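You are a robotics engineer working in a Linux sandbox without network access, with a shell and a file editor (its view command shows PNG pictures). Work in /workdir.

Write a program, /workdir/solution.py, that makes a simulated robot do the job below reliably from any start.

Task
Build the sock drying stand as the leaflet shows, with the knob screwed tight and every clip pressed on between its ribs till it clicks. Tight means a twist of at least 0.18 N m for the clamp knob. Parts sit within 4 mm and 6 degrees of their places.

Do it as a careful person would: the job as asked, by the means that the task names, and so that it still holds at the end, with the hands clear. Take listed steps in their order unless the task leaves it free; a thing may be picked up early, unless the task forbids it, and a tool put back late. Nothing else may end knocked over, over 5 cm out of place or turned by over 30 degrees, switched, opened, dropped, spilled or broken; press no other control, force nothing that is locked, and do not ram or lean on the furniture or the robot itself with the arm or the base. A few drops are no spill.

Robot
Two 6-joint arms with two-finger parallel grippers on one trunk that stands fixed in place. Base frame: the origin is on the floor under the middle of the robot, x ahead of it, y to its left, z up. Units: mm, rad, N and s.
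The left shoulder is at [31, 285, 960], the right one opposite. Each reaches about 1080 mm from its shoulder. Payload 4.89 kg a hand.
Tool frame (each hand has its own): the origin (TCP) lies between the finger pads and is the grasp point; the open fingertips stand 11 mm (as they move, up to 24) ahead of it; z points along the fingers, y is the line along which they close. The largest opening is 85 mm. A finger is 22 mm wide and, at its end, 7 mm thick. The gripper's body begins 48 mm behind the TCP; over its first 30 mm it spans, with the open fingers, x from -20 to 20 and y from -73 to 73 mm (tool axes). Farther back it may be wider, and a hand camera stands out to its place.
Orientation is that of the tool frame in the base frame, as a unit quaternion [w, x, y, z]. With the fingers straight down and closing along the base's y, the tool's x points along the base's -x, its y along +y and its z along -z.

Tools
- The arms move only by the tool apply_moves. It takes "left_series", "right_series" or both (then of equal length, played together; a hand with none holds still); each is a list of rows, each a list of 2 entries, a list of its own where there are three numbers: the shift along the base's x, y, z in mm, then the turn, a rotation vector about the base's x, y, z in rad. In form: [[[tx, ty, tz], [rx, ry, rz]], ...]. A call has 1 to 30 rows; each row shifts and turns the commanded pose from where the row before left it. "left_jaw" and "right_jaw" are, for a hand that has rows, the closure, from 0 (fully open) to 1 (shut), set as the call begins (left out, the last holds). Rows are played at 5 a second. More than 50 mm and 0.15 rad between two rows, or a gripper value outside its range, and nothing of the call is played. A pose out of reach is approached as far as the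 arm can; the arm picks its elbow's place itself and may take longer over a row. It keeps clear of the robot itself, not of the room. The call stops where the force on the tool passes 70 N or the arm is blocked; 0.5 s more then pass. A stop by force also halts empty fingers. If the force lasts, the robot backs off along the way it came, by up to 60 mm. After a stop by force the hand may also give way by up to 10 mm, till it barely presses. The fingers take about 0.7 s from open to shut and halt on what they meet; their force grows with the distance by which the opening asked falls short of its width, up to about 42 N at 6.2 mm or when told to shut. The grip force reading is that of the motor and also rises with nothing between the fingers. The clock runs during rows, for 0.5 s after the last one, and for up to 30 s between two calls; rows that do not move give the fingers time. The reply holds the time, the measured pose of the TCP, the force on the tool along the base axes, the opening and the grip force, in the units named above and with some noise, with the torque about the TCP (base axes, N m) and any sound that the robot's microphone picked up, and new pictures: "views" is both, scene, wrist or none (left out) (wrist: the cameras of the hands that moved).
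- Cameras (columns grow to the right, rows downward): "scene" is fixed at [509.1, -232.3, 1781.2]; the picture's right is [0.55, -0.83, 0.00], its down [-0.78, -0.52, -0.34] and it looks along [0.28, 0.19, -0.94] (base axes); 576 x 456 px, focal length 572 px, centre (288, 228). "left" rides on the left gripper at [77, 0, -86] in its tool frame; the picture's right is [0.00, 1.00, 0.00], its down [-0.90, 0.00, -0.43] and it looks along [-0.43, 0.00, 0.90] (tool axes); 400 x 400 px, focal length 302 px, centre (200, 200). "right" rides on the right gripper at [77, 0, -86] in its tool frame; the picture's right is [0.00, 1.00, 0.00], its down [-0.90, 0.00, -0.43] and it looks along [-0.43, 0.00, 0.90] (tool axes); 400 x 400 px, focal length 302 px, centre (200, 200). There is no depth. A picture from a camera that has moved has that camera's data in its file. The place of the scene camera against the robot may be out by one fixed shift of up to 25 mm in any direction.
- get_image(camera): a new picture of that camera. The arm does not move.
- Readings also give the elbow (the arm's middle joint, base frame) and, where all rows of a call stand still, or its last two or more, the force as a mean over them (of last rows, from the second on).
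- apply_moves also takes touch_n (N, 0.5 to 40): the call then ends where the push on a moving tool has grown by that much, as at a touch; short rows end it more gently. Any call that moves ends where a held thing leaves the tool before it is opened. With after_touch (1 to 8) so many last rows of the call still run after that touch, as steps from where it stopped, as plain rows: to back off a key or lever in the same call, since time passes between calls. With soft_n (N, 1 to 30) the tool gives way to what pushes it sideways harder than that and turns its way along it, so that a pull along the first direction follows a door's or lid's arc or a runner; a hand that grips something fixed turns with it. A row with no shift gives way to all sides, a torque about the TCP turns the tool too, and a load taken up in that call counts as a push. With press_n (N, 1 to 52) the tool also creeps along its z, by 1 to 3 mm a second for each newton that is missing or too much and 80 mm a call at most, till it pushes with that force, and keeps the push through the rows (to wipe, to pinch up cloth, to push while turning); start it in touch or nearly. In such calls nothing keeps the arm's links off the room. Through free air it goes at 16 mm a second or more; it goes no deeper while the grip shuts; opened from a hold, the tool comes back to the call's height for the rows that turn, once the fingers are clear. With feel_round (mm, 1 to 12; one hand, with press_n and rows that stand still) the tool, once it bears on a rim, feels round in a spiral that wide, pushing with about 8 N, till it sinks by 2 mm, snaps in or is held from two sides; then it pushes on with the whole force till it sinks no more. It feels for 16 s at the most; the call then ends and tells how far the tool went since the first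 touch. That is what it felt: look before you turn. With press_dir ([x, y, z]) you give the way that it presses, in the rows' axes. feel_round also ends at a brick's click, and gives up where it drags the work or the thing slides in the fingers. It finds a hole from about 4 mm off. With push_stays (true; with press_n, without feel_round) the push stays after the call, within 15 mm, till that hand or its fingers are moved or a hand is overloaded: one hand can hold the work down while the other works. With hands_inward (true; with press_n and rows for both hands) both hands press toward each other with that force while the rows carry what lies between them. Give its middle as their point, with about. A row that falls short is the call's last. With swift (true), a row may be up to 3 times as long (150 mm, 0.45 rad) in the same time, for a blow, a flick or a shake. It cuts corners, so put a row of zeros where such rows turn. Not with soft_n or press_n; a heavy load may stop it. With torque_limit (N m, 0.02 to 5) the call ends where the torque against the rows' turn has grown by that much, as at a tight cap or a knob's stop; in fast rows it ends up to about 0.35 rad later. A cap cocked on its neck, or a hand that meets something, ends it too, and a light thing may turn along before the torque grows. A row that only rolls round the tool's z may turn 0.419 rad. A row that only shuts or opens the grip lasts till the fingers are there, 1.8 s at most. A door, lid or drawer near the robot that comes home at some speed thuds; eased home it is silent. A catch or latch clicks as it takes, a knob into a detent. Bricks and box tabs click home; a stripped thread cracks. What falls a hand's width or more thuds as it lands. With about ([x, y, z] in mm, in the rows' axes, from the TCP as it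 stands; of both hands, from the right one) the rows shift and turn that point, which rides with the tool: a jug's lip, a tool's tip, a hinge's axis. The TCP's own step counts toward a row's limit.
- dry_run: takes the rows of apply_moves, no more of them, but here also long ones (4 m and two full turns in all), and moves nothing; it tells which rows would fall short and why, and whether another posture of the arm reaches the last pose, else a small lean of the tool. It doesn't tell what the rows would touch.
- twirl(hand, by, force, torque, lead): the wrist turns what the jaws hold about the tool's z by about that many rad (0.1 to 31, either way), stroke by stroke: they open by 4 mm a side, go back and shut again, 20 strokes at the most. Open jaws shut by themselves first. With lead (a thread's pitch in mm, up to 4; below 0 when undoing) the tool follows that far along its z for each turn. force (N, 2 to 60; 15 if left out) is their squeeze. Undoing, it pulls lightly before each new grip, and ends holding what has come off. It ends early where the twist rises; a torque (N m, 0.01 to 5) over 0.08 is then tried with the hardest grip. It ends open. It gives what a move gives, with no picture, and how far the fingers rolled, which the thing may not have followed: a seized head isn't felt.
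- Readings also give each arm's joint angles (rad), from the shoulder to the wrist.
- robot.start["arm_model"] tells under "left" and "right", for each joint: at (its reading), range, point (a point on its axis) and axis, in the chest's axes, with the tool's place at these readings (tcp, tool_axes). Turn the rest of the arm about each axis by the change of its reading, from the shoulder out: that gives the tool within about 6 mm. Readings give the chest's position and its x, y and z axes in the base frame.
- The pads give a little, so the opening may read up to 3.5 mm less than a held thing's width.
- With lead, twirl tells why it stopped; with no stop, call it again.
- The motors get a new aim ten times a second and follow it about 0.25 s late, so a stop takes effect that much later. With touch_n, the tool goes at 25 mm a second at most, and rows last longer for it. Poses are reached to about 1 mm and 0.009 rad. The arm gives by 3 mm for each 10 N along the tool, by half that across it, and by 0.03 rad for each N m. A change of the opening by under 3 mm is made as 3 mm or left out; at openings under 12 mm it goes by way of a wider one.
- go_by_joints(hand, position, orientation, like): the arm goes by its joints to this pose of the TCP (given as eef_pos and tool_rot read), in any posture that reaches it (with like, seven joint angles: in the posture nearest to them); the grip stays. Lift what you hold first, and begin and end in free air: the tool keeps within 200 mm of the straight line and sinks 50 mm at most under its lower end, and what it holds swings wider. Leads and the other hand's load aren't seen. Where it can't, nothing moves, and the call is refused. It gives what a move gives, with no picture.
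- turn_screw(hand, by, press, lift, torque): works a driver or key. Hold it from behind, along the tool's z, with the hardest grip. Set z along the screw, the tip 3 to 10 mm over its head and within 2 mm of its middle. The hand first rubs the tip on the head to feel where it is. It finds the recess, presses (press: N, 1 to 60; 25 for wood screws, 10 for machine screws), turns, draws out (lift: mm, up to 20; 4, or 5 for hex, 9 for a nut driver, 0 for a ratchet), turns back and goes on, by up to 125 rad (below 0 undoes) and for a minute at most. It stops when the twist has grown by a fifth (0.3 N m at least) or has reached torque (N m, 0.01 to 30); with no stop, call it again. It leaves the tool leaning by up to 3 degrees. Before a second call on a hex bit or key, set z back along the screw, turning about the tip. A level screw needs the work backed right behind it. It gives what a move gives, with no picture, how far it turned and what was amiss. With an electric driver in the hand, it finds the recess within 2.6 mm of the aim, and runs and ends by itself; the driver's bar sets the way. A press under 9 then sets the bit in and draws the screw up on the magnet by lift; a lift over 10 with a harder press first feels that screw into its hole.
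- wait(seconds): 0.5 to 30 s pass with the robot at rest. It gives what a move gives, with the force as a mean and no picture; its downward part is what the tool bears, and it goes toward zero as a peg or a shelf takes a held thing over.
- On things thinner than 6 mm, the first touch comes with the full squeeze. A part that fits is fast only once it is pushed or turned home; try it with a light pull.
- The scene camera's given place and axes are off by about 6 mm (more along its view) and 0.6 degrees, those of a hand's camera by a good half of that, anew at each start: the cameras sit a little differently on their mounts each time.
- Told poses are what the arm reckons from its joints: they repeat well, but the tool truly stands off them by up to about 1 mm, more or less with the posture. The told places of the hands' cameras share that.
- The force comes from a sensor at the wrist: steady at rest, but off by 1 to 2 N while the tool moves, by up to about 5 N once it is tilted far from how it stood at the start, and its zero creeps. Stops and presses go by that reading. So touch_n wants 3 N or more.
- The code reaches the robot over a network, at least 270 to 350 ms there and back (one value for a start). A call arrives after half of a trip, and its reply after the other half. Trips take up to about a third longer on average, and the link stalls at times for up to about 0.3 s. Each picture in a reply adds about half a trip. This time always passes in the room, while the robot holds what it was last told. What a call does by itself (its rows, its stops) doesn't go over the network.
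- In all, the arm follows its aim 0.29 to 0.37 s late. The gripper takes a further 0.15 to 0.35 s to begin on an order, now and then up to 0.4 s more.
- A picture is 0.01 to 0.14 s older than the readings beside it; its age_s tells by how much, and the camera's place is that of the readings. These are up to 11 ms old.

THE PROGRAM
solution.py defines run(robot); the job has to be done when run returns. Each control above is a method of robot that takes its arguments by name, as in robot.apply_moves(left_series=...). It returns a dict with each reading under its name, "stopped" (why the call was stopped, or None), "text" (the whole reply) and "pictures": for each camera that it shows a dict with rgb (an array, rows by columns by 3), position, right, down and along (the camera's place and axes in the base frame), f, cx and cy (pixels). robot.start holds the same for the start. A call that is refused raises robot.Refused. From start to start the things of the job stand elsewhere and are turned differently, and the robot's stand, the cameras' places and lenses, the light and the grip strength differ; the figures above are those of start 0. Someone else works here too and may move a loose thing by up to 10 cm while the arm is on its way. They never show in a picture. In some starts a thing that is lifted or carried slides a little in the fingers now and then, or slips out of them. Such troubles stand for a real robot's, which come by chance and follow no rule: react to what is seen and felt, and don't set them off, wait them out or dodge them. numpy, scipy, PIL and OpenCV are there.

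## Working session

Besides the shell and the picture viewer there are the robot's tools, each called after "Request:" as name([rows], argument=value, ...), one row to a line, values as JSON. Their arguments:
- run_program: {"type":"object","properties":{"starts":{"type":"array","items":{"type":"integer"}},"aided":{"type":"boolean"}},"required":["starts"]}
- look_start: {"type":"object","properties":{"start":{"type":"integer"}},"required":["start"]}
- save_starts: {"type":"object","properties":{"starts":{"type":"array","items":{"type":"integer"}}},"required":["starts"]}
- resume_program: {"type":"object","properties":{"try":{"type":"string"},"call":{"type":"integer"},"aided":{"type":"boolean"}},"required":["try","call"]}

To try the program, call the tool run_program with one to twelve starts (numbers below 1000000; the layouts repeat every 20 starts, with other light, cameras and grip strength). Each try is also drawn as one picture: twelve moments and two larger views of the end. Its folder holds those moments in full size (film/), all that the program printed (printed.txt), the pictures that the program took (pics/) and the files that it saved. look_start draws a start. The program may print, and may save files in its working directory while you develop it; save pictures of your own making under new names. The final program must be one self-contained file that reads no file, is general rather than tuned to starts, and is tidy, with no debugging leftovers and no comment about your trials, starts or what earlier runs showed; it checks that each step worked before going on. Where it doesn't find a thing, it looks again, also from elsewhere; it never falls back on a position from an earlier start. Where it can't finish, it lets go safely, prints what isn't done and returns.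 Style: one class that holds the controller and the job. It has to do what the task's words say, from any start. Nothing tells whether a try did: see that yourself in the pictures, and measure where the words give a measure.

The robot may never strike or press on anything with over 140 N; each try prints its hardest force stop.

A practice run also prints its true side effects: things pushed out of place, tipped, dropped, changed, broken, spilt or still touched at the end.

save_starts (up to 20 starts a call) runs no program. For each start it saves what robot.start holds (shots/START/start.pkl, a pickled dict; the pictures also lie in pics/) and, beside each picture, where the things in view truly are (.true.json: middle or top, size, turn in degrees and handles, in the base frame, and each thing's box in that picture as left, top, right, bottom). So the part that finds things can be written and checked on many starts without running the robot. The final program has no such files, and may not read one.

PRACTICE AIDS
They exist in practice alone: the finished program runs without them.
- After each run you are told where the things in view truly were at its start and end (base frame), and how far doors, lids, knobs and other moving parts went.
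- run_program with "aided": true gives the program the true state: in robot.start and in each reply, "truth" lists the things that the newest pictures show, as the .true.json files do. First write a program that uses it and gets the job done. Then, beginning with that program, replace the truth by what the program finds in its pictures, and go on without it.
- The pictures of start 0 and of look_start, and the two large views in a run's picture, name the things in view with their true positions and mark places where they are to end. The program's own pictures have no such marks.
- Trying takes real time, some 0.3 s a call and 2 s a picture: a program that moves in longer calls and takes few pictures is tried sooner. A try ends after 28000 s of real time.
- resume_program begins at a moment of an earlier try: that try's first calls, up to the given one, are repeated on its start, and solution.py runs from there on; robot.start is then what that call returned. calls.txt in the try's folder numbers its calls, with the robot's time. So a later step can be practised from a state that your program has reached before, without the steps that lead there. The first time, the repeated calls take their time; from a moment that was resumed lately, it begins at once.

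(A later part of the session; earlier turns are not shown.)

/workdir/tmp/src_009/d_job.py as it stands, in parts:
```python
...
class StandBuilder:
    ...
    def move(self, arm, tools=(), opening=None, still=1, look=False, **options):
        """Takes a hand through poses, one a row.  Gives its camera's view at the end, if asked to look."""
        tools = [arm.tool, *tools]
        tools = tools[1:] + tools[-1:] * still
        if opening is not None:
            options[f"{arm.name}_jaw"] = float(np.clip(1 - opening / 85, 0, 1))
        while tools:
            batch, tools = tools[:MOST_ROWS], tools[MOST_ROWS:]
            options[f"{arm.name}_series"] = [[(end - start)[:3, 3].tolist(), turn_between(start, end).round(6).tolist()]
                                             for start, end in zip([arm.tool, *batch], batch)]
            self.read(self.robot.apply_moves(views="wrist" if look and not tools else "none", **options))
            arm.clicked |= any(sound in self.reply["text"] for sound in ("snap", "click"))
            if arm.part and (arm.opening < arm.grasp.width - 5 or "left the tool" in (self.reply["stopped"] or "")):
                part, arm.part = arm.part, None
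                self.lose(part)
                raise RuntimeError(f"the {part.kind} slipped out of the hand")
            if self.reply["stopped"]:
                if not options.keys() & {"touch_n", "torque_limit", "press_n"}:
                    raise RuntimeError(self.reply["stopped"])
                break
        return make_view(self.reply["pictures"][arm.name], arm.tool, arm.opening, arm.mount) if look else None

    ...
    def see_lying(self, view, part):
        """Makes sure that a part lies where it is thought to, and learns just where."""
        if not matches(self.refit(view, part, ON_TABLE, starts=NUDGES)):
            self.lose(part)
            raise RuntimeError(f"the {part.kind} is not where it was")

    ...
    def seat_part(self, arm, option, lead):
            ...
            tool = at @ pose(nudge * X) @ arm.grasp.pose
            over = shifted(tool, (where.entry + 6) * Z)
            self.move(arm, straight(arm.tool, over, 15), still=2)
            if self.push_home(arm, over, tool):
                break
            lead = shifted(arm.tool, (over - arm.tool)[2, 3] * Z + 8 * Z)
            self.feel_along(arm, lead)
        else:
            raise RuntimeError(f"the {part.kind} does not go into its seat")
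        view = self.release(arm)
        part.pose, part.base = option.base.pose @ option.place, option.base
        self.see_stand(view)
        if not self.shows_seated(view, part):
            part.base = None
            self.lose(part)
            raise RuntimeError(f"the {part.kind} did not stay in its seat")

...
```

View /workdir/tmp/a.png

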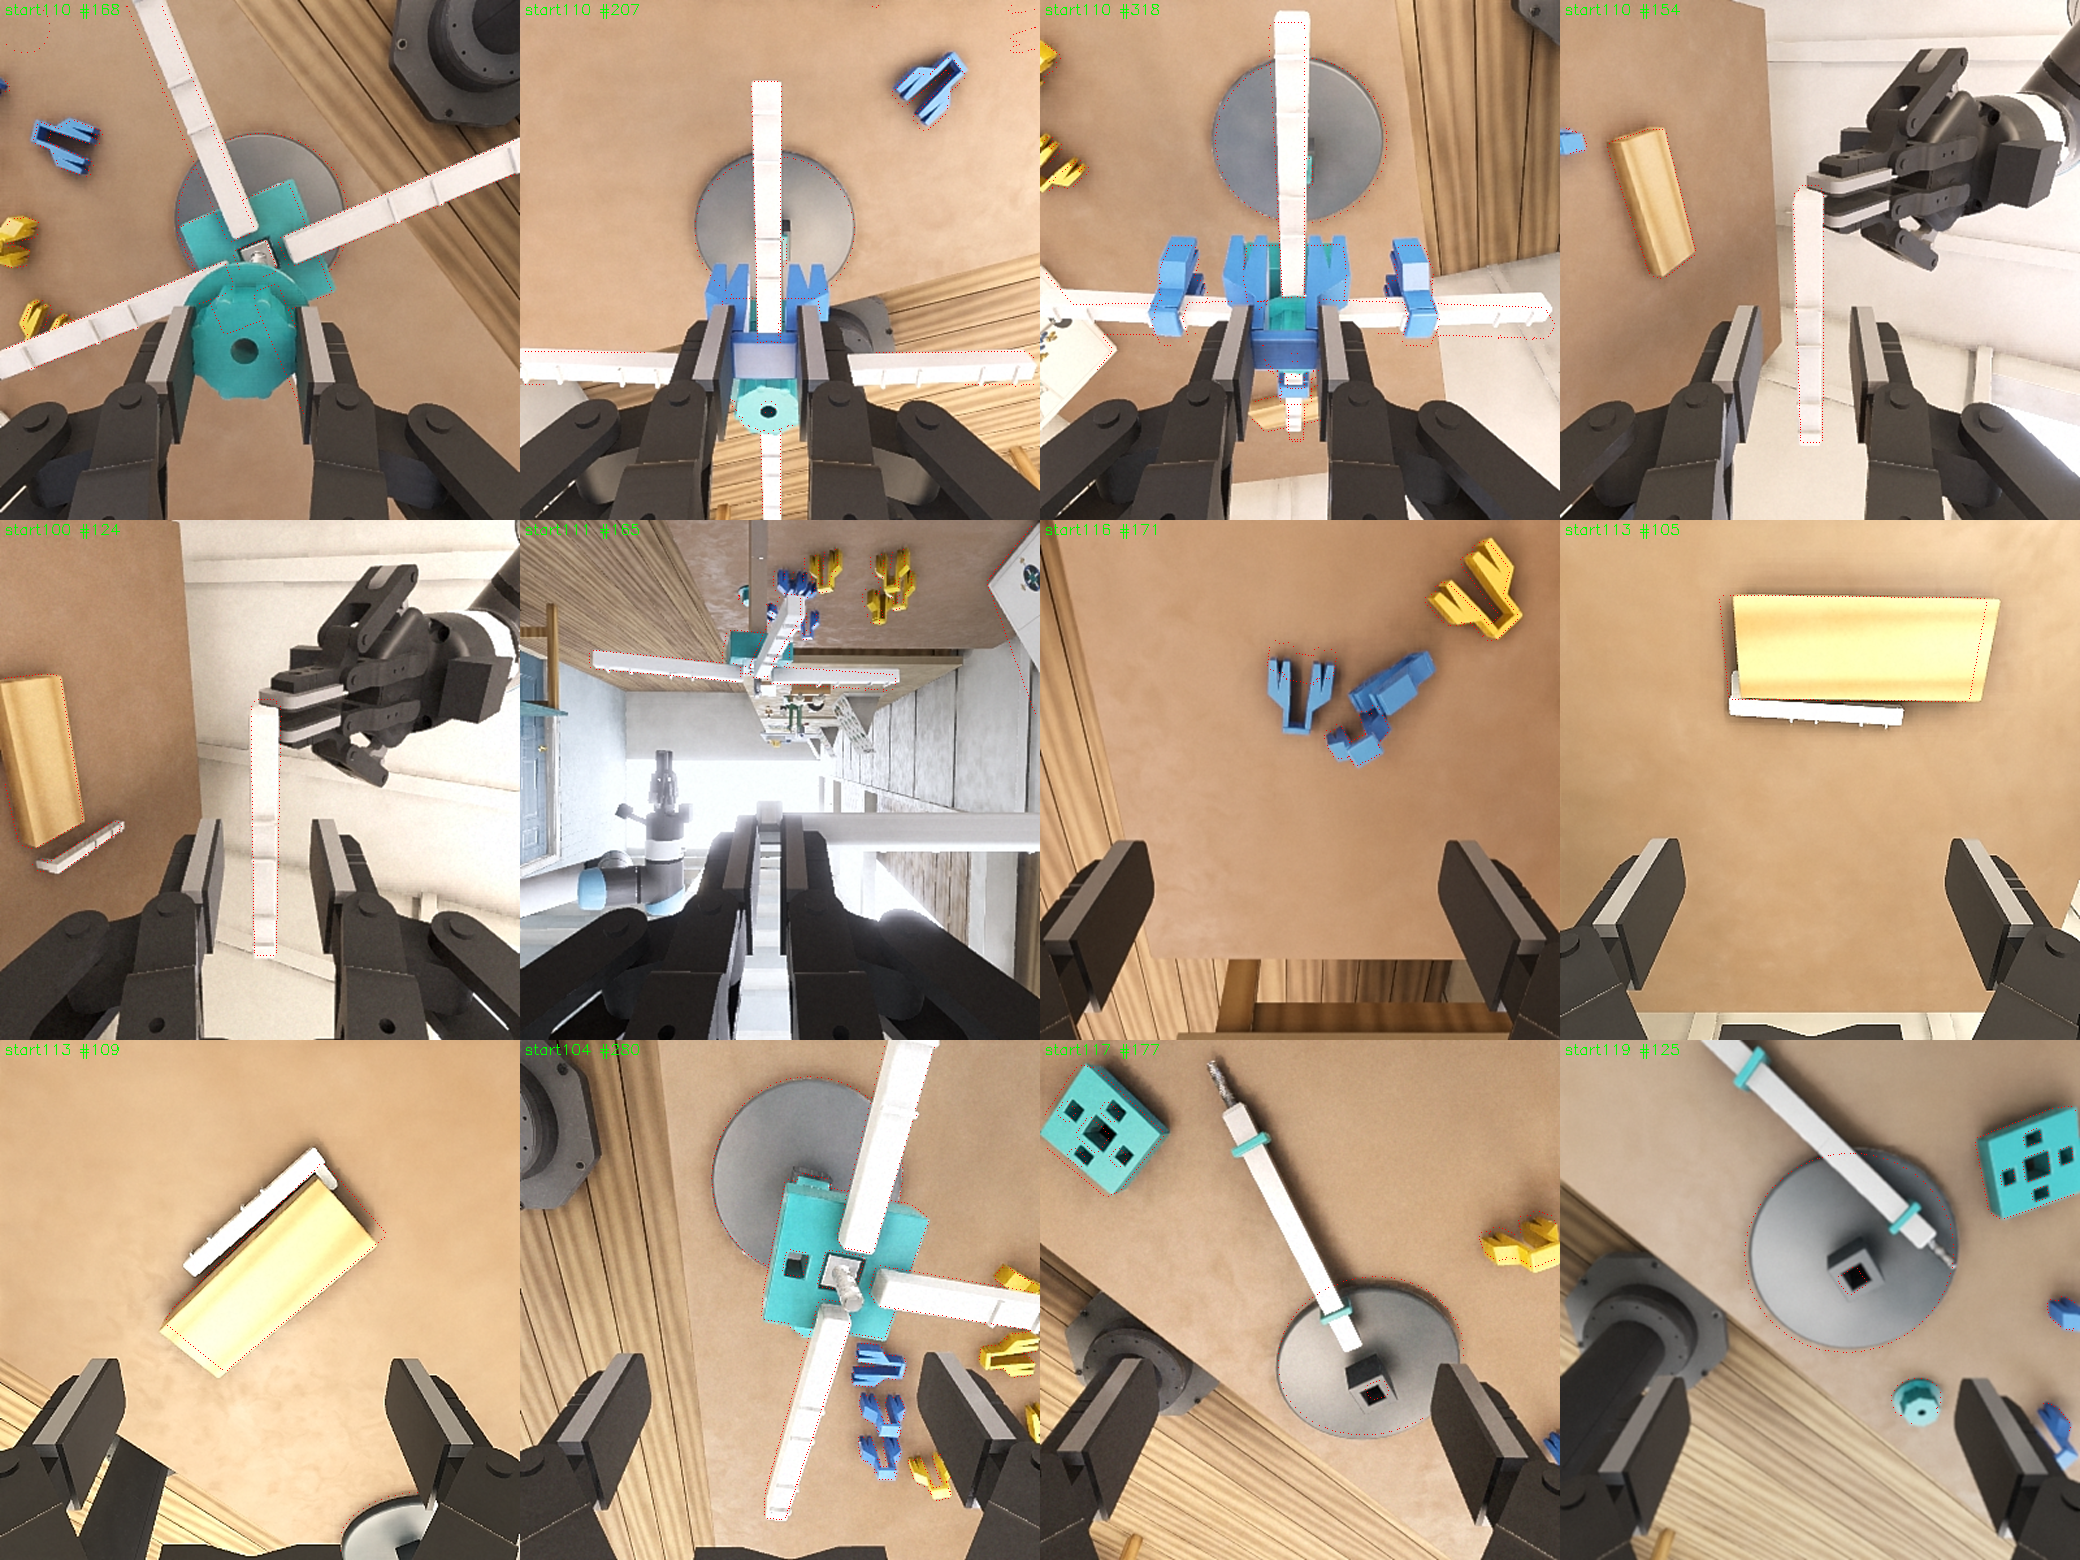

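```bash
cd /workdir && for d in runs/009_*; do echo "${d: -3} $(grep -E '^!!' $d/log.txt | sed -E 's/!! (Setback: )?(the )?//; s/ it was//; s/does not go into its seat/NOGO/; s/slipped out of the hand/SLIP/; s/is not where/MOVED/' | uniq -c | awk '{$1=($1>1?$1"x":""); printf "%s", $0}')"; done; cat runs/009_start104/printed.txt | head; ls runs/009_start104
```

```text
100  foot MOVED.2x pole NOGO. knob NOGO. yellow SLIP. The stand is built.
101 4x pole NOGO. pole SLIP. stand MOVED.
104 6x pole NOGO.2x arm SLIP. no hand can get at the arm. arm is nowhere to be seen.2x no hand can get at the arm. arm is nowhere to be seen. Not done: 1 x arm, 1 x knob, 4 x blue, 4 x yellow, the knob is not tight.
108 3x foot MOVED.4x pole NOGO. stand MOVED.
110 2x pole NOGO. arm SLIP.3x blue NOGO. yellow did not stay in its seat.2x yellow is nowhere to be seen.
111 2x pole NOGO. fingers did not get the arm. arm MOVED. blue MOVED.2x blue is nowhere to be seen.2x blue MOVED. blue is nowhere to be seen. Not done: 2 x blue, 4 x yellow.
113  foot MOVED.29x no hand can get at the arm. Not done: 1 x arm, 1 x knob, 4 x blue, 4 x yellow, the knob is not tight.
115 6x pole NOGO. stand MOVED.
116  pole NOGO. fingers did not get the arm. blue SLIP.2x blue MOVED. hand fell short. The stand is built.
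117  fingers did not get the yellow.2x pole NOGO. pole SLIP. pole NOGO. pole did not stay in its seat. pole NOGO.3x pole is nowhere to be seen. Not done: 1 x pole, 1 x hub, 4 x arm, 1 x knob, 4 x blue, 4 x yellow, the knob is not tight.
118 2x yellow MOVED. yellow is nowhere to be seen. yellow MOVED. yellow is nowhere to be seen. yellow NOGO. hand fell short.2x something lies where the yellow was to go. yellow SLIP. Not done: 2 x yellow.
119 3x pole NOGO. pole SLIP. pole NOGO.3x pole SLIP. pole NOGO. blue MOVED.20x no hand can get at the pole. Not done: 1 x pole, 1 x hub, 4 x arm, 1 x knob, 4 x blue, 4 x yellow, the knob is not tight.
13 setbacks; 1184s Not done: 1 x arm, 1 x knob, 4 x blue, 4 x yellow, the knob is not tight. calls 286 cpu 38
calls.txt
film
film.png
log.txt
pics
printed.txt
replies.pkl
solution.py
```

```bash
cd /workdir && python3 my/lg.py 104 205 300 | grep -vE 'refit (pole|hub)|^take|shows_seated.*True|^seat_part' | awk '!/refit arm@\[7[0-9][0-9].0,-[0-9]+.0,95/' | cut -c1-200 | awk '/^carry_out|^rake|^search|!!|restore|refit|see_held|STOP|stopped|left the|heard/' | head -50
```

```text
carry_out plan(arm@[656.0,469.0,746.0] up[-0.0,1.0,0.0] left w14 dir[-0.0,0.0,-1.0] cost0.6 HANDOVER@[681.0,220.0,871.0] seat@[743.0,-46.0,954.0])
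  refit arm@[655.0,470.0,746.0] -> fit(n183 s0.93 w0.88) err[-1.2,0.4,0.0] yaw-94/-95.0 tilt90/90
  see_held arm@[680.0,219.0,870.0] -> True err[0.2,1.1,1.1] yaw-18/-17.0 tilt45/45
  refit arm@[679.0,217.0,867.0] -> fit(n128 s0.99 w0.91) err[-0.9,-0.0,-0.5] yaw-18/-17.0 tilt45/45
  see_held arm@[752.0,-49.0,1005.0] -> True err[-0.0,-0.4,0.3] yaw-13/-13.0 tilt0/0
  #218 t916.3 r n10 {T: 4.5} p[770.2,-54.1,980.8] F[0.1,0.1,1.2] Tz0.03 o12.0 g24.1 stopped in row 10 (right hand): the force on the tool changed by as mu
carry_out plan(arm@[942.0,178.0,746.0] up[-0.0,1.0,0.0] left w14 dir[0.25,-0.07,-0.97] cost2.5 HANDOVER@[679.0,209.0,860.0] seat@[724.0,-63.0,955.0])
  refit arm@[941.0,179.0,746.0] -> fit(n156 s0.84 w0.67) err[0.3,-0.7,0.0] yaw163/163.0 tilt90/90
  #225 t938.4 l n30 {} p[784.0,214.9,892.9] F[-0.2,1.2,0.1] Tz0.01 o0.0 g19.1 stopped in row 16 (left hand): the held thing left the tool; the comma
!! Setback: the arm slipped out of the hand.
search
  restore arm@[837.0,180.0,746.0] -> None err[-0.1,1.4,0.0] yaw147/147.0 tilt90/90
carry_out plan(arm@[837.0,180.0,746.0] up[0.0,-1.0,-0.0] left w14 dir[0.0,0.0,-1.0] cost0.2 HANDOVER@[868.0,178.0,961.0] seat@[724.0,-63.0,955.0])
  refit arm@[836.0,180.0,746.0] -> fit(n185 s0.95 w0.85) err[-0.8,1.3,0.0] yaw147/147.0 tilt90/90
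  see_held arm@[868.0,179.0,960.0] -> True err[-0.9,1.7,-0.3] yaw160/160.0 tilt45/45
  refit arm@[868.0,179.0,961.0] -> fit(n144 s0.72 w0.62) err[0.5,1.9,0.5] yaw160/160.0 tilt45/45
  see_held arm@[720.0,-70.0,1005.0] -> True err[-1.7,-0.3,-2.5] yaw-103/-103.0 tilt1/0
  #240 t990.1 r n10 {T: 4.5} p[717.0,-90.6,998.4] F[-0.6,-2.4,-1.1] Tz0.02 o12.0 g23.6 stopped in row 6 (right hand): the force on the tool changed by as muc
rake arm@[1114.0,407.0,746.0] left dir[0.59,-0.38,-0.71] shift[-93.0,59.0,0.0] n19
  refit arm@[1111.0,409.0,746.0] -> fit(n101 s0.95 w0.83) err[-1.1,1.9,0.0] yaw-100/-100.0 tilt90/90
search
  restore arm@[1215.0,432.0,746.0] -> None err[0.9,1.5,0.0] yaw-108/-108.0 tilt90/90
!! Setback: no hand can get at the arm.
search
!! Setback: the arm is nowhere to be seen.
search
  restore arm@[1214.0,430.0,746.0] -> None err[0.5,-0.7,0.0] yaw-108/-108.0 tilt90/90
!! Setback: no hand can get at the arm.
search
  restore arm@[1215.0,432.0,746.0] -> None err[0.9,1.4,0.0] yaw-108/-108.0 tilt90/90
!! Setback: no hand can get at the arm.
search
!! Setback: the arm is nowhere to be seen.
!! Not done: 1 x arm,1 x knob,4 x blue,4 x yellow,the knob is not tight.
```

```bash
cd /workdir; ls; ls runs | tail -30; wc -l src/*.py
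```

```text
__pycache__
build.sh
my
pics
runs
shots
solution.py
src
start0
tmp
006_start4
006_start6
006_start9
007_start38
007_start58
007_start78
008_start20
008_start21
008_start22
008_start23
008_start24
008_start25
008_start26
008_start27
008_start29
008_start32
008_start34
008_start37
009_start100
009_start101
009_start104
009_start108
009_start110
009_start111
009_start113
009_start115
009_start116
009_start117
009_start118
009_start119
  206 src/a_geom.py
  395 src/b_vision.py
  320 src/c_plan.py
  784 src/d_job.py
 1705 total
```

```bash
cd /workdir; sed -n 1,330p src/d_job.py
```

```text
# ---------------------------------------------------------------------------- the job

FINGERS_DOWN = tool_axes(-Z, Y)
MOST_STEPS, MOST_SETBACKS = 120, 30
TIGHT = 0.26               # the twist (N m) that the knob is given, with a margin over the 0.18 asked for
NUDGES = [pose(8 * way) for way in drum(1, (0,), 6)]
SLIDES = [pose((x, 0, z), angle * Y) for x, z, angle in (
    (0, 7, 0), (0, -7, 0), (7, 0, 0), (-7, 0, 0), (0, 0, 0.2), (0, 0, -0.2), (0, 14, 0), (0, 0, 0.4), (0, 0, -0.4))]


def by_cost(options):
    return sorted(options, key=lambda option: option[0])


def matches(result):
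    return result.share > 0.6 and result.weakest > 0.3


def station(arm, kind, at, grasp, things):
    """The poses in free air from which the open hand (back) and the laden one (above) reach a part's place."""
    tool = at @ grasp.pose
    back = way_out(arm, tool, -tool[:3, 2], 48, things + [make_thing(kind, at)], grasp.width + SLACK)
    for direction in () if back is None else (Z, -tool[:3, 2]):
        above = way_out(arm, tool, direction, 24, things, grasp.width, (kind, inverse(grasp.pose)))
        if above is not None:
            return Record(back=back, above=above)
    return None


def seat_station(arm, kind, at, grasp, things):
    """The same for a seat, which the part enters straight from above."""
    tool, where = at @ grasp.pose, SEATS[kind]
    over = shifted(tool, where.rise * Z)
    above = shifted(over, -where.aside * unit(tool[:3, 0] * (1, 1, 0)))
    joints = solve(arm, straight(tool, over, 15) + [above], SPARE)
    if np.isnan(joints).any() or clearance(body(arm, joints, grasp.width), things).min() < 1:
        return None
    back = way_out(arm, tool, -tool[:3, 2], 48, things + [make_thing(kind, at)], grasp.width + SLACK)
    return None if back is None else Record(back=back, above=above)


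class StandBuilder:
    """The controller and the job.  A step that fails raises RuntimeError, and the next one starts afresh."""

    def __init__(self, robot):
        self.robot = robot
        self.arms = [make_arm(robot.start, hand) for hand in HANDS]
        self.things, self.lost = [], []
        self.area = self.site = self.busy = None
        self.tight = self.inspected = False
        self.setbacks, self.screwed = 0, 0.0
        self.random = np.random.default_rng(0)
        self.read(robot.start)

    # ------------------------------------------------------------------------ what is known

    def read(self, reply):
        self.reply = reply
        for arm in self.arms:
            w, *xyz = reply[f"{arm.name}_tool_rot"]
            arm.tool = pose(reply[f"{arm.name}_eef_pos"], Rotation.from_quat([*xyz, w]).as_matrix())
            arm.joints = np.delete(reply[f"{arm.name}_joint angles"], 2)
            arm.opening = reply[f"{arm.name}_opening"]
            if arm.part:
                arm.part.pose = arm.tool @ inverse(arm.grasp.pose)

    def other(self, arm):
        return without(self.arms, arm)[0]

    def spheres(self, arm):
        return body(arm, arm.joints, arm.opening)[0]

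    def of_kind(self, *kinds):
        return [thing for thing in self.things if thing.kind in kinds]

    def loose(self, *kinds):
        return [thing for thing in self.of_kind(*kinds or SEATS) if not thing.base]

    def built(self, *kinds):
        return [thing for kind in kinds for thing in self.of_kind(kind) if thing.base]

    def borne_by(self, base):
        """A part with all that it bears."""
        return [base] + [part for thing in self.things if thing.base is base for part in self.borne_by(thing)]

    def displace(self, base, motion):
        for thing in self.borne_by(base):
            thing.pose = motion @ thing.pose

    def lose(self, *things):
        self.things = without(self.things, *things)
        self.lost = without(self.lost, *things) + list(things)

    def doubt(self, point, radius):
        self.lose(*[part for part in self.loose() if distance_to(part, [point])[0] < radius])

    def whim(self):
        """A random cost that grows with the setbacks, so that what has failed is tried another way."""
        return self.random.random() * min(self.setbacks, 4) * 0.5

    # ------------------------------------------------------------------------ moving

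    def move(self, arm, tools=(), opening=None, still=1, look=False, **options):
        """Takes a hand through poses, one a row.  Gives its camera's view at the end, if asked to look."""
        tools = [arm.tool, *tools]
        tools = tools[1:] + tools[-1:] * still
        if opening is not None:
            options[f"{arm.name}_jaw"] = float(np.clip(1 - opening / 85, 0, 1))
        while tools:
            batch, tools = tools[:MOST_ROWS], tools[MOST_ROWS:]
            options[f"{arm.name}_series"] = [[(end - start)[:3, 3].tolist(), turn_between(start, end).round(6).tolist()]
                                             for start, end in zip([arm.tool, *batch], batch)]
            self.read(self.robot.apply_moves(views="wrist" if look and not tools else "none", **options))
            arm.clicked |= any(sound in self.reply["text"] for sound in ("snap", "click"))
            if arm.part and (arm.opening < arm.grasp.width - 5 or "left the tool" in (self.reply["stopped"] or "")):
                part, arm.part = arm.part, None
                self.lose(part)
                raise RuntimeError(f"the {part.kind} slipped out of the hand")
            if self.reply["stopped"]:
                if not options.keys() & {"touch_n", "torque_limit", "press_n"}:
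                    raise RuntimeError(self.reply["stopped"])
                break
        return make_view(self.reply["pictures"][arm.name], arm.tool, arm.opening, arm.mount) if look else None

    def feel_along(self, arm, *tools, step=5.0):
        """Goes slowly by straight ways till a touch.  Gives how far short of the last pose it stopped."""
        way = [at for start, end in zip([arm.tool, *tools], tools) for at in straight(start, end, step)]
        self.move(arm, way, touch_n=4.5)
        return norm((arm.tool - tools[-1])[:3, 3])

    def travel(self, arm, tool, opening=None, lead=None, look=True):
        """Goes through free air to a pose, first straight to lead if that is given."""
        start, end = arm.joints if lead is None else solve(arm, lead), solve(arm, tool)
        load = arm.part and (arm.part.kind, inverse(arm.grasp.pose))
        way = not np.isnan([start, end]).any() and route(
            arm, start, end, without(self.things, arm.part), self.spheres(self.other(arm)),
            arm.opening if opening is None else (arm.opening, opening), load)
        if not way:
            raise RuntimeError("there is no free way for the hand")
        view = self.move(arm, ([] if lead is None else straight(arm.tool, lead, 25)) + way, opening, 2 * look, look)
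        if look and rows_needed([arm.tool, tool])[0] > 0.3:
            raise RuntimeError("the hand fell short")
        return view

    def back_off(self, arm):
        """Takes a hand into free air: up if it holds a part, else back along its fingers."""
        load = arm.part and (arm.part.kind, inverse(arm.grasp.pose))
        things, other = without(self.things, arm.part), self.spheres(self.other(arm))
        here = body(arm, arm.joints, arm.opening, load)
        if clearance(here, things, other, CRUISE)[0] < FREE / 2:
            ways = (Z, -arm.tool[:3, 2])[::1 if load else -1]
            ends = [way_out(arm, arm.tool, way, 24, things, arm.opening, load, other, 0) for way in ways]
            self.feel_along(arm, next((end for end in ends if end is not None), shifted(arm.tool, 60 * ways[0])))

    def park(self, arm):
        rest_pose = pose((520, -450 * arm.mirror[1], 1050), FINGERS_DOWN)
        if norm((arm.tool - rest_pose)[:3, 3]) > 30:
            self.travel(arm, rest_pose, look=False)

    def use(self, arm):
        self.park(self.other(arm))
        self.busy = arm

    # ------------------------------------------------------------------------ looking

    def survey(self):
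        """Looks over the table with both hands, finds where their cameras truly sit, and finds the things."""
        views = []
        for arm, stops in zip(self.arms, ((120, 320, 520), (-70, -260, -450))):
            own = [self.travel(arm, pose((768, y, 1076), turn(0.11 * Y) @ FINGERS_DOWN), 85) for y in stops]
            errors = [error for error, share in map(mount_error, own) if share > 0.6]
            arm.mount = np.median(errors, 0) if errors else arm.mount
            for view in own:
                view.eye += view.gripper.pose[:3, :3] @ arm.mount
            views += own
        self.things = list(filter(None, [find_leaflet(views)]))
        for kind, count in COUNTS.items():
            found = find(views, kind, self.things, count)
            self.things += found
            if kind != "batten":
                self.lost += [make_thing(kind, pose((850, 0, TABLE))) for _ in range(count - len(found))]
        corners = np.vstack([placed(thing.pose, thing.shape.corners) for thing in self.of_kind(*COUNTS)] + [[800, 0, 0]])
        self.area = corners[:, :2].min(0), corners[:, :2].max(0)
        self.lose(*self.of_kind("foot"))    # its socket's heading shows only from nearer by

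    def look_at(self, point, distance):
        """A view of a point by whichever open hand gets to point at it most easily."""
        options = []
        for arm, tilt, further in itertools.product(self.arms, (0, 0.3, 0.6, 0.9), (0, 80, 160)):
            lean = turn(tilt * unit(np.cross(point - arm.base, Z)))
            place = point + (distance + further) * lean[:, 2]
            tools = [pose(place, lean @ turn(k * QUARTER / 2 * Z) @ FINGERS_DOWN) for k in range(8)]
            for tool, joints in zip(tools, solve(arm, tools, SPARE)):
                if not np.isnan(joints[0]):
                    cost = (3 * tilt + further / 40 + (arm is not self.busy) + apart(point, arm.base) / 300
                            + np.abs(joints - arm.joints).max() / 2 + 2 * self.whim())
                    options.append((cost, arm, tool, joints))
        for _, arm, tool, joints in by_cost(options):
            if clearance(body(arm, joints, 85), self.things, None, CRUISE)[0] > FREE:
                self.use(arm)
                return self.travel(arm, tool, 85)
        return None

    def search(self):
        """Finds a lost thing: where it was last, and then over the whole table."""
        wanted = min(self.lost, key=lambda thing: list(COUNTS).index(thing.kind))
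        last, distance = middle_of(wanted), 130 if wanted.kind == "foot" else 210
        sweep = [np.array([x, y, TABLE]) for x in (700, 950) for y in range(-500, 700, 220)]
        stops = [(np.append(last[:2], TABLE + 12), distance)]
        stops += [(point, 280) for point in sorted(sweep, key=lambda point: apart(point, last))]
        closer_looks = 4
        while stops:
            point, far = stops.pop(0)
            view = self.look_at(point, far)
            for thing in sorted(self.lost, key=lambda thing: thing is not wanted) if view else ():
                for found in find([view], thing.kind, self.things, 1, point):
                    if apart(middle_of(found), point) < 80 and (far == distance or thing.kind != "foot"):
                        self.restore(thing, found.pose)
                    elif thing is wanted and closer_looks:
                        closer_looks -= 1
                        stops.insert(0, (middle_of(found), distance))
            if len(without(self.lost, wanted)) == len(self.lost):
                return
        self.setbacks += MOST_SETBACKS // 3
        raise RuntimeError(f"the {wanted.kind} is nowhere to be seen")

    def restore(self, thing, at):
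        if thing.kind == "foot":    # it looks alike in four turns, and what it bears goes with it
            at = at @ pose(rotation=round((heading_of(thing.pose) - heading_of(at)) / QUARTER) * QUARTER * Z)
        self.displace(thing, at @ inverse(thing.pose))
        self.lost = without(self.lost, thing)
        self.things.append(thing)

    def refit(self, view, thing, spread, frame=None, starts=(), hiding=()):
        """Fits a thing, with all that it bears, to a view, and moves it there if it matches."""
        group = self.borne_by(thing)
        result = best_fit(view, group, [view.gripper, *hiding, *without(self.things, *group)], spread, frame, starts)
        if matches(result):
            self.displace(thing, result.motion)
        return result

    def see_lying(self, view, part):
        """Makes sure that a part lies where it is thought to, and learns just where."""
        if not matches(self.refit(view, part, ON_TABLE, starts=NUDGES)):
            self.lose(part)
            raise RuntimeError(f"the {part.kind} is not where it was")

    def see_held(self, view, arm):
        """Learns how a part sits between the fingers."""
        part, pads = arm.part, arm.tool @ pose((fingertip(arm.opening) - 8) * Z)
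        others = [view.gripper, *without(self.things, part)]
        result = fit(view, [part], others, AS_GRASPED, pads)
        if not matches(result) or norm(placed(result.motion, middle_of(part)) - middle_of(part)) > 1.2:
            result = best_fit(view, [part], others, SLID, pads, SLIDES)
        if matches(result):
            part.pose = result.motion @ part.pose
            arm.grasp.pose = inverse(part.pose) @ arm.tool
        return matches(result)

    def see_stand(self, view):
        """Learns how the stand's parts lean and turn in their play.  Tells whether it is there at all."""
        built = self.built(*PLAY)
        if not built:
            return self.refit(view, self.of_kind("foot")[0], (3, 3, 1e-3, 1e-3, 1e-3, 0.02)).share > 0.35
        shares = []
        for part in built:
            height, play = PLAY[part.kind]
            if self.tight and part.kind != "pole":
                play = (*play[:3], 1e-3, 1e-3, play[5])
            shares.append(self.refit(view, part, play, part.pose @ pose(height * Z)).share)
        return max(shares) > 0.5

    def shows_seated(self, view, part):
        """Whether a view shows a part in its seat, or at least nothing else where it would show."""
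        others = [view.gripper, *without(self.things, part)]
        result = fit(view, [part], others, (1, 1, 1, 0.01, 0.02, 0.4 if part.kind == "knob" else 0.02), part.pose)
        return result.share > 0.55 or result.count < 20

    # ------------------------------------------------------------------------ planning

    def picks(self, part, at, arms=None):
        """The (cost, arm, grasp, joints) of a part's grasps that are in reach."""
        support = support_under(placed(at, part.shape.middle), without(self.things, part))
        options = list(grasps(part.kind, at, TABLE + (SUPPORTS[support.kind] if support else 0)))
        return [(grasp.cost + 0.7 * (arm is not self.busy) + 0.15 * np.abs(joints - arm.joints).max()
                 + 4 * ramp(joints[2], 0.45, 0.1) + self.whim(), arm, grasp, joints)
                for arm in arms or self.arms if options
                for grasp, joints in zip(options, solve(arm, [at @ grasp.pose for grasp in options], STRETCHED))
                if not np.isnan(joints[0])]

    def free_seats(self, kind):
        """The seats that a kind has yet to fill; those that balance the stand cost less."""
        centre = self.of_kind("foot")[0].pose[:3, 3]
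        taken = [part.pose[:3, 3] for part in self.built(kind)]
        seats = [Record(base=base, place=place, pose=seat_pose(kind, base, place))
                 for base in self.of_kind(SEATS[kind].base) for place in SEATS[kind].poses]
        for option in seats:
            offset = option.pose[:3, 3] - centre
            option.cost = apart(offset, sum(centre - point for point in taken)) / max(apart(offset, 0), 20)
        return [option for option in seats if all(apart(option.pose[:3, 3], point) > 12 for point in taken)]

    def seatings(self, seats, arm, grasp, start):
        """The (cost, seat) of those seats that a grasp brings into reach."""
        tools = np.array([option.pose @ grasp.pose for option in seats])
        return [(option.cost + 2 * (1 + tool[2, 2]) + 0.3 * np.abs(joints - start).max() + self.whim(), option)
                for option, tool, joints in zip(seats, tools, solve(arm, tools, SPARE)) if not np.isnan(joints[0])]

    def plan_direct(self, part, at):
        """One grasp that takes a part from a pose into a seat."""
        seats, things, blocked = self.free_seats(part.kind), without(self.things, part), []
        options = [(cost + more, arm, grasp, option) for cost, arm, grasp, joints in self.picks(part, at) if grasp.final
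                   for more, option in self.seatings(seats, arm, grasp, joints)]
        for cost, arm, grasp, option in by_cost(options):
            if (arm.name, id(grasp)) in blocked:
                continue
            if not station(arm, part.kind, at, grasp, things):
                blocked.append((arm.name, id(grasp)))
            elif seat_station(arm, part.kind, option.pose, grasp, things):
                return Record(cost=cost, part=part, arm=arm, grasp=grasp, meeting=None, seat=option)
        return None

    def plan_handover(self, part, at):
        """A grasp, and a place in the air where the other hand takes the part over to seat it."""
        kind, seats, things = part.kind, self.free_seats(part.kind), without(self.things, part)
        places = box((740, 810), range(-300, 301, 100), (870, 960, 1070))
        costs = (places[:, 2] - 870) / 150 + apart(places, at[:3, 3]) / 400 + ramp(apart(places, self.site[:3, 3]), 200, 100)
        takes = [(grasp.cost, taker, grasp, option) for taker in self.arms for grasp in grasps(kind, np.eye(4), -np.inf)
                 if grasp.final for option in itertools.islice(
```

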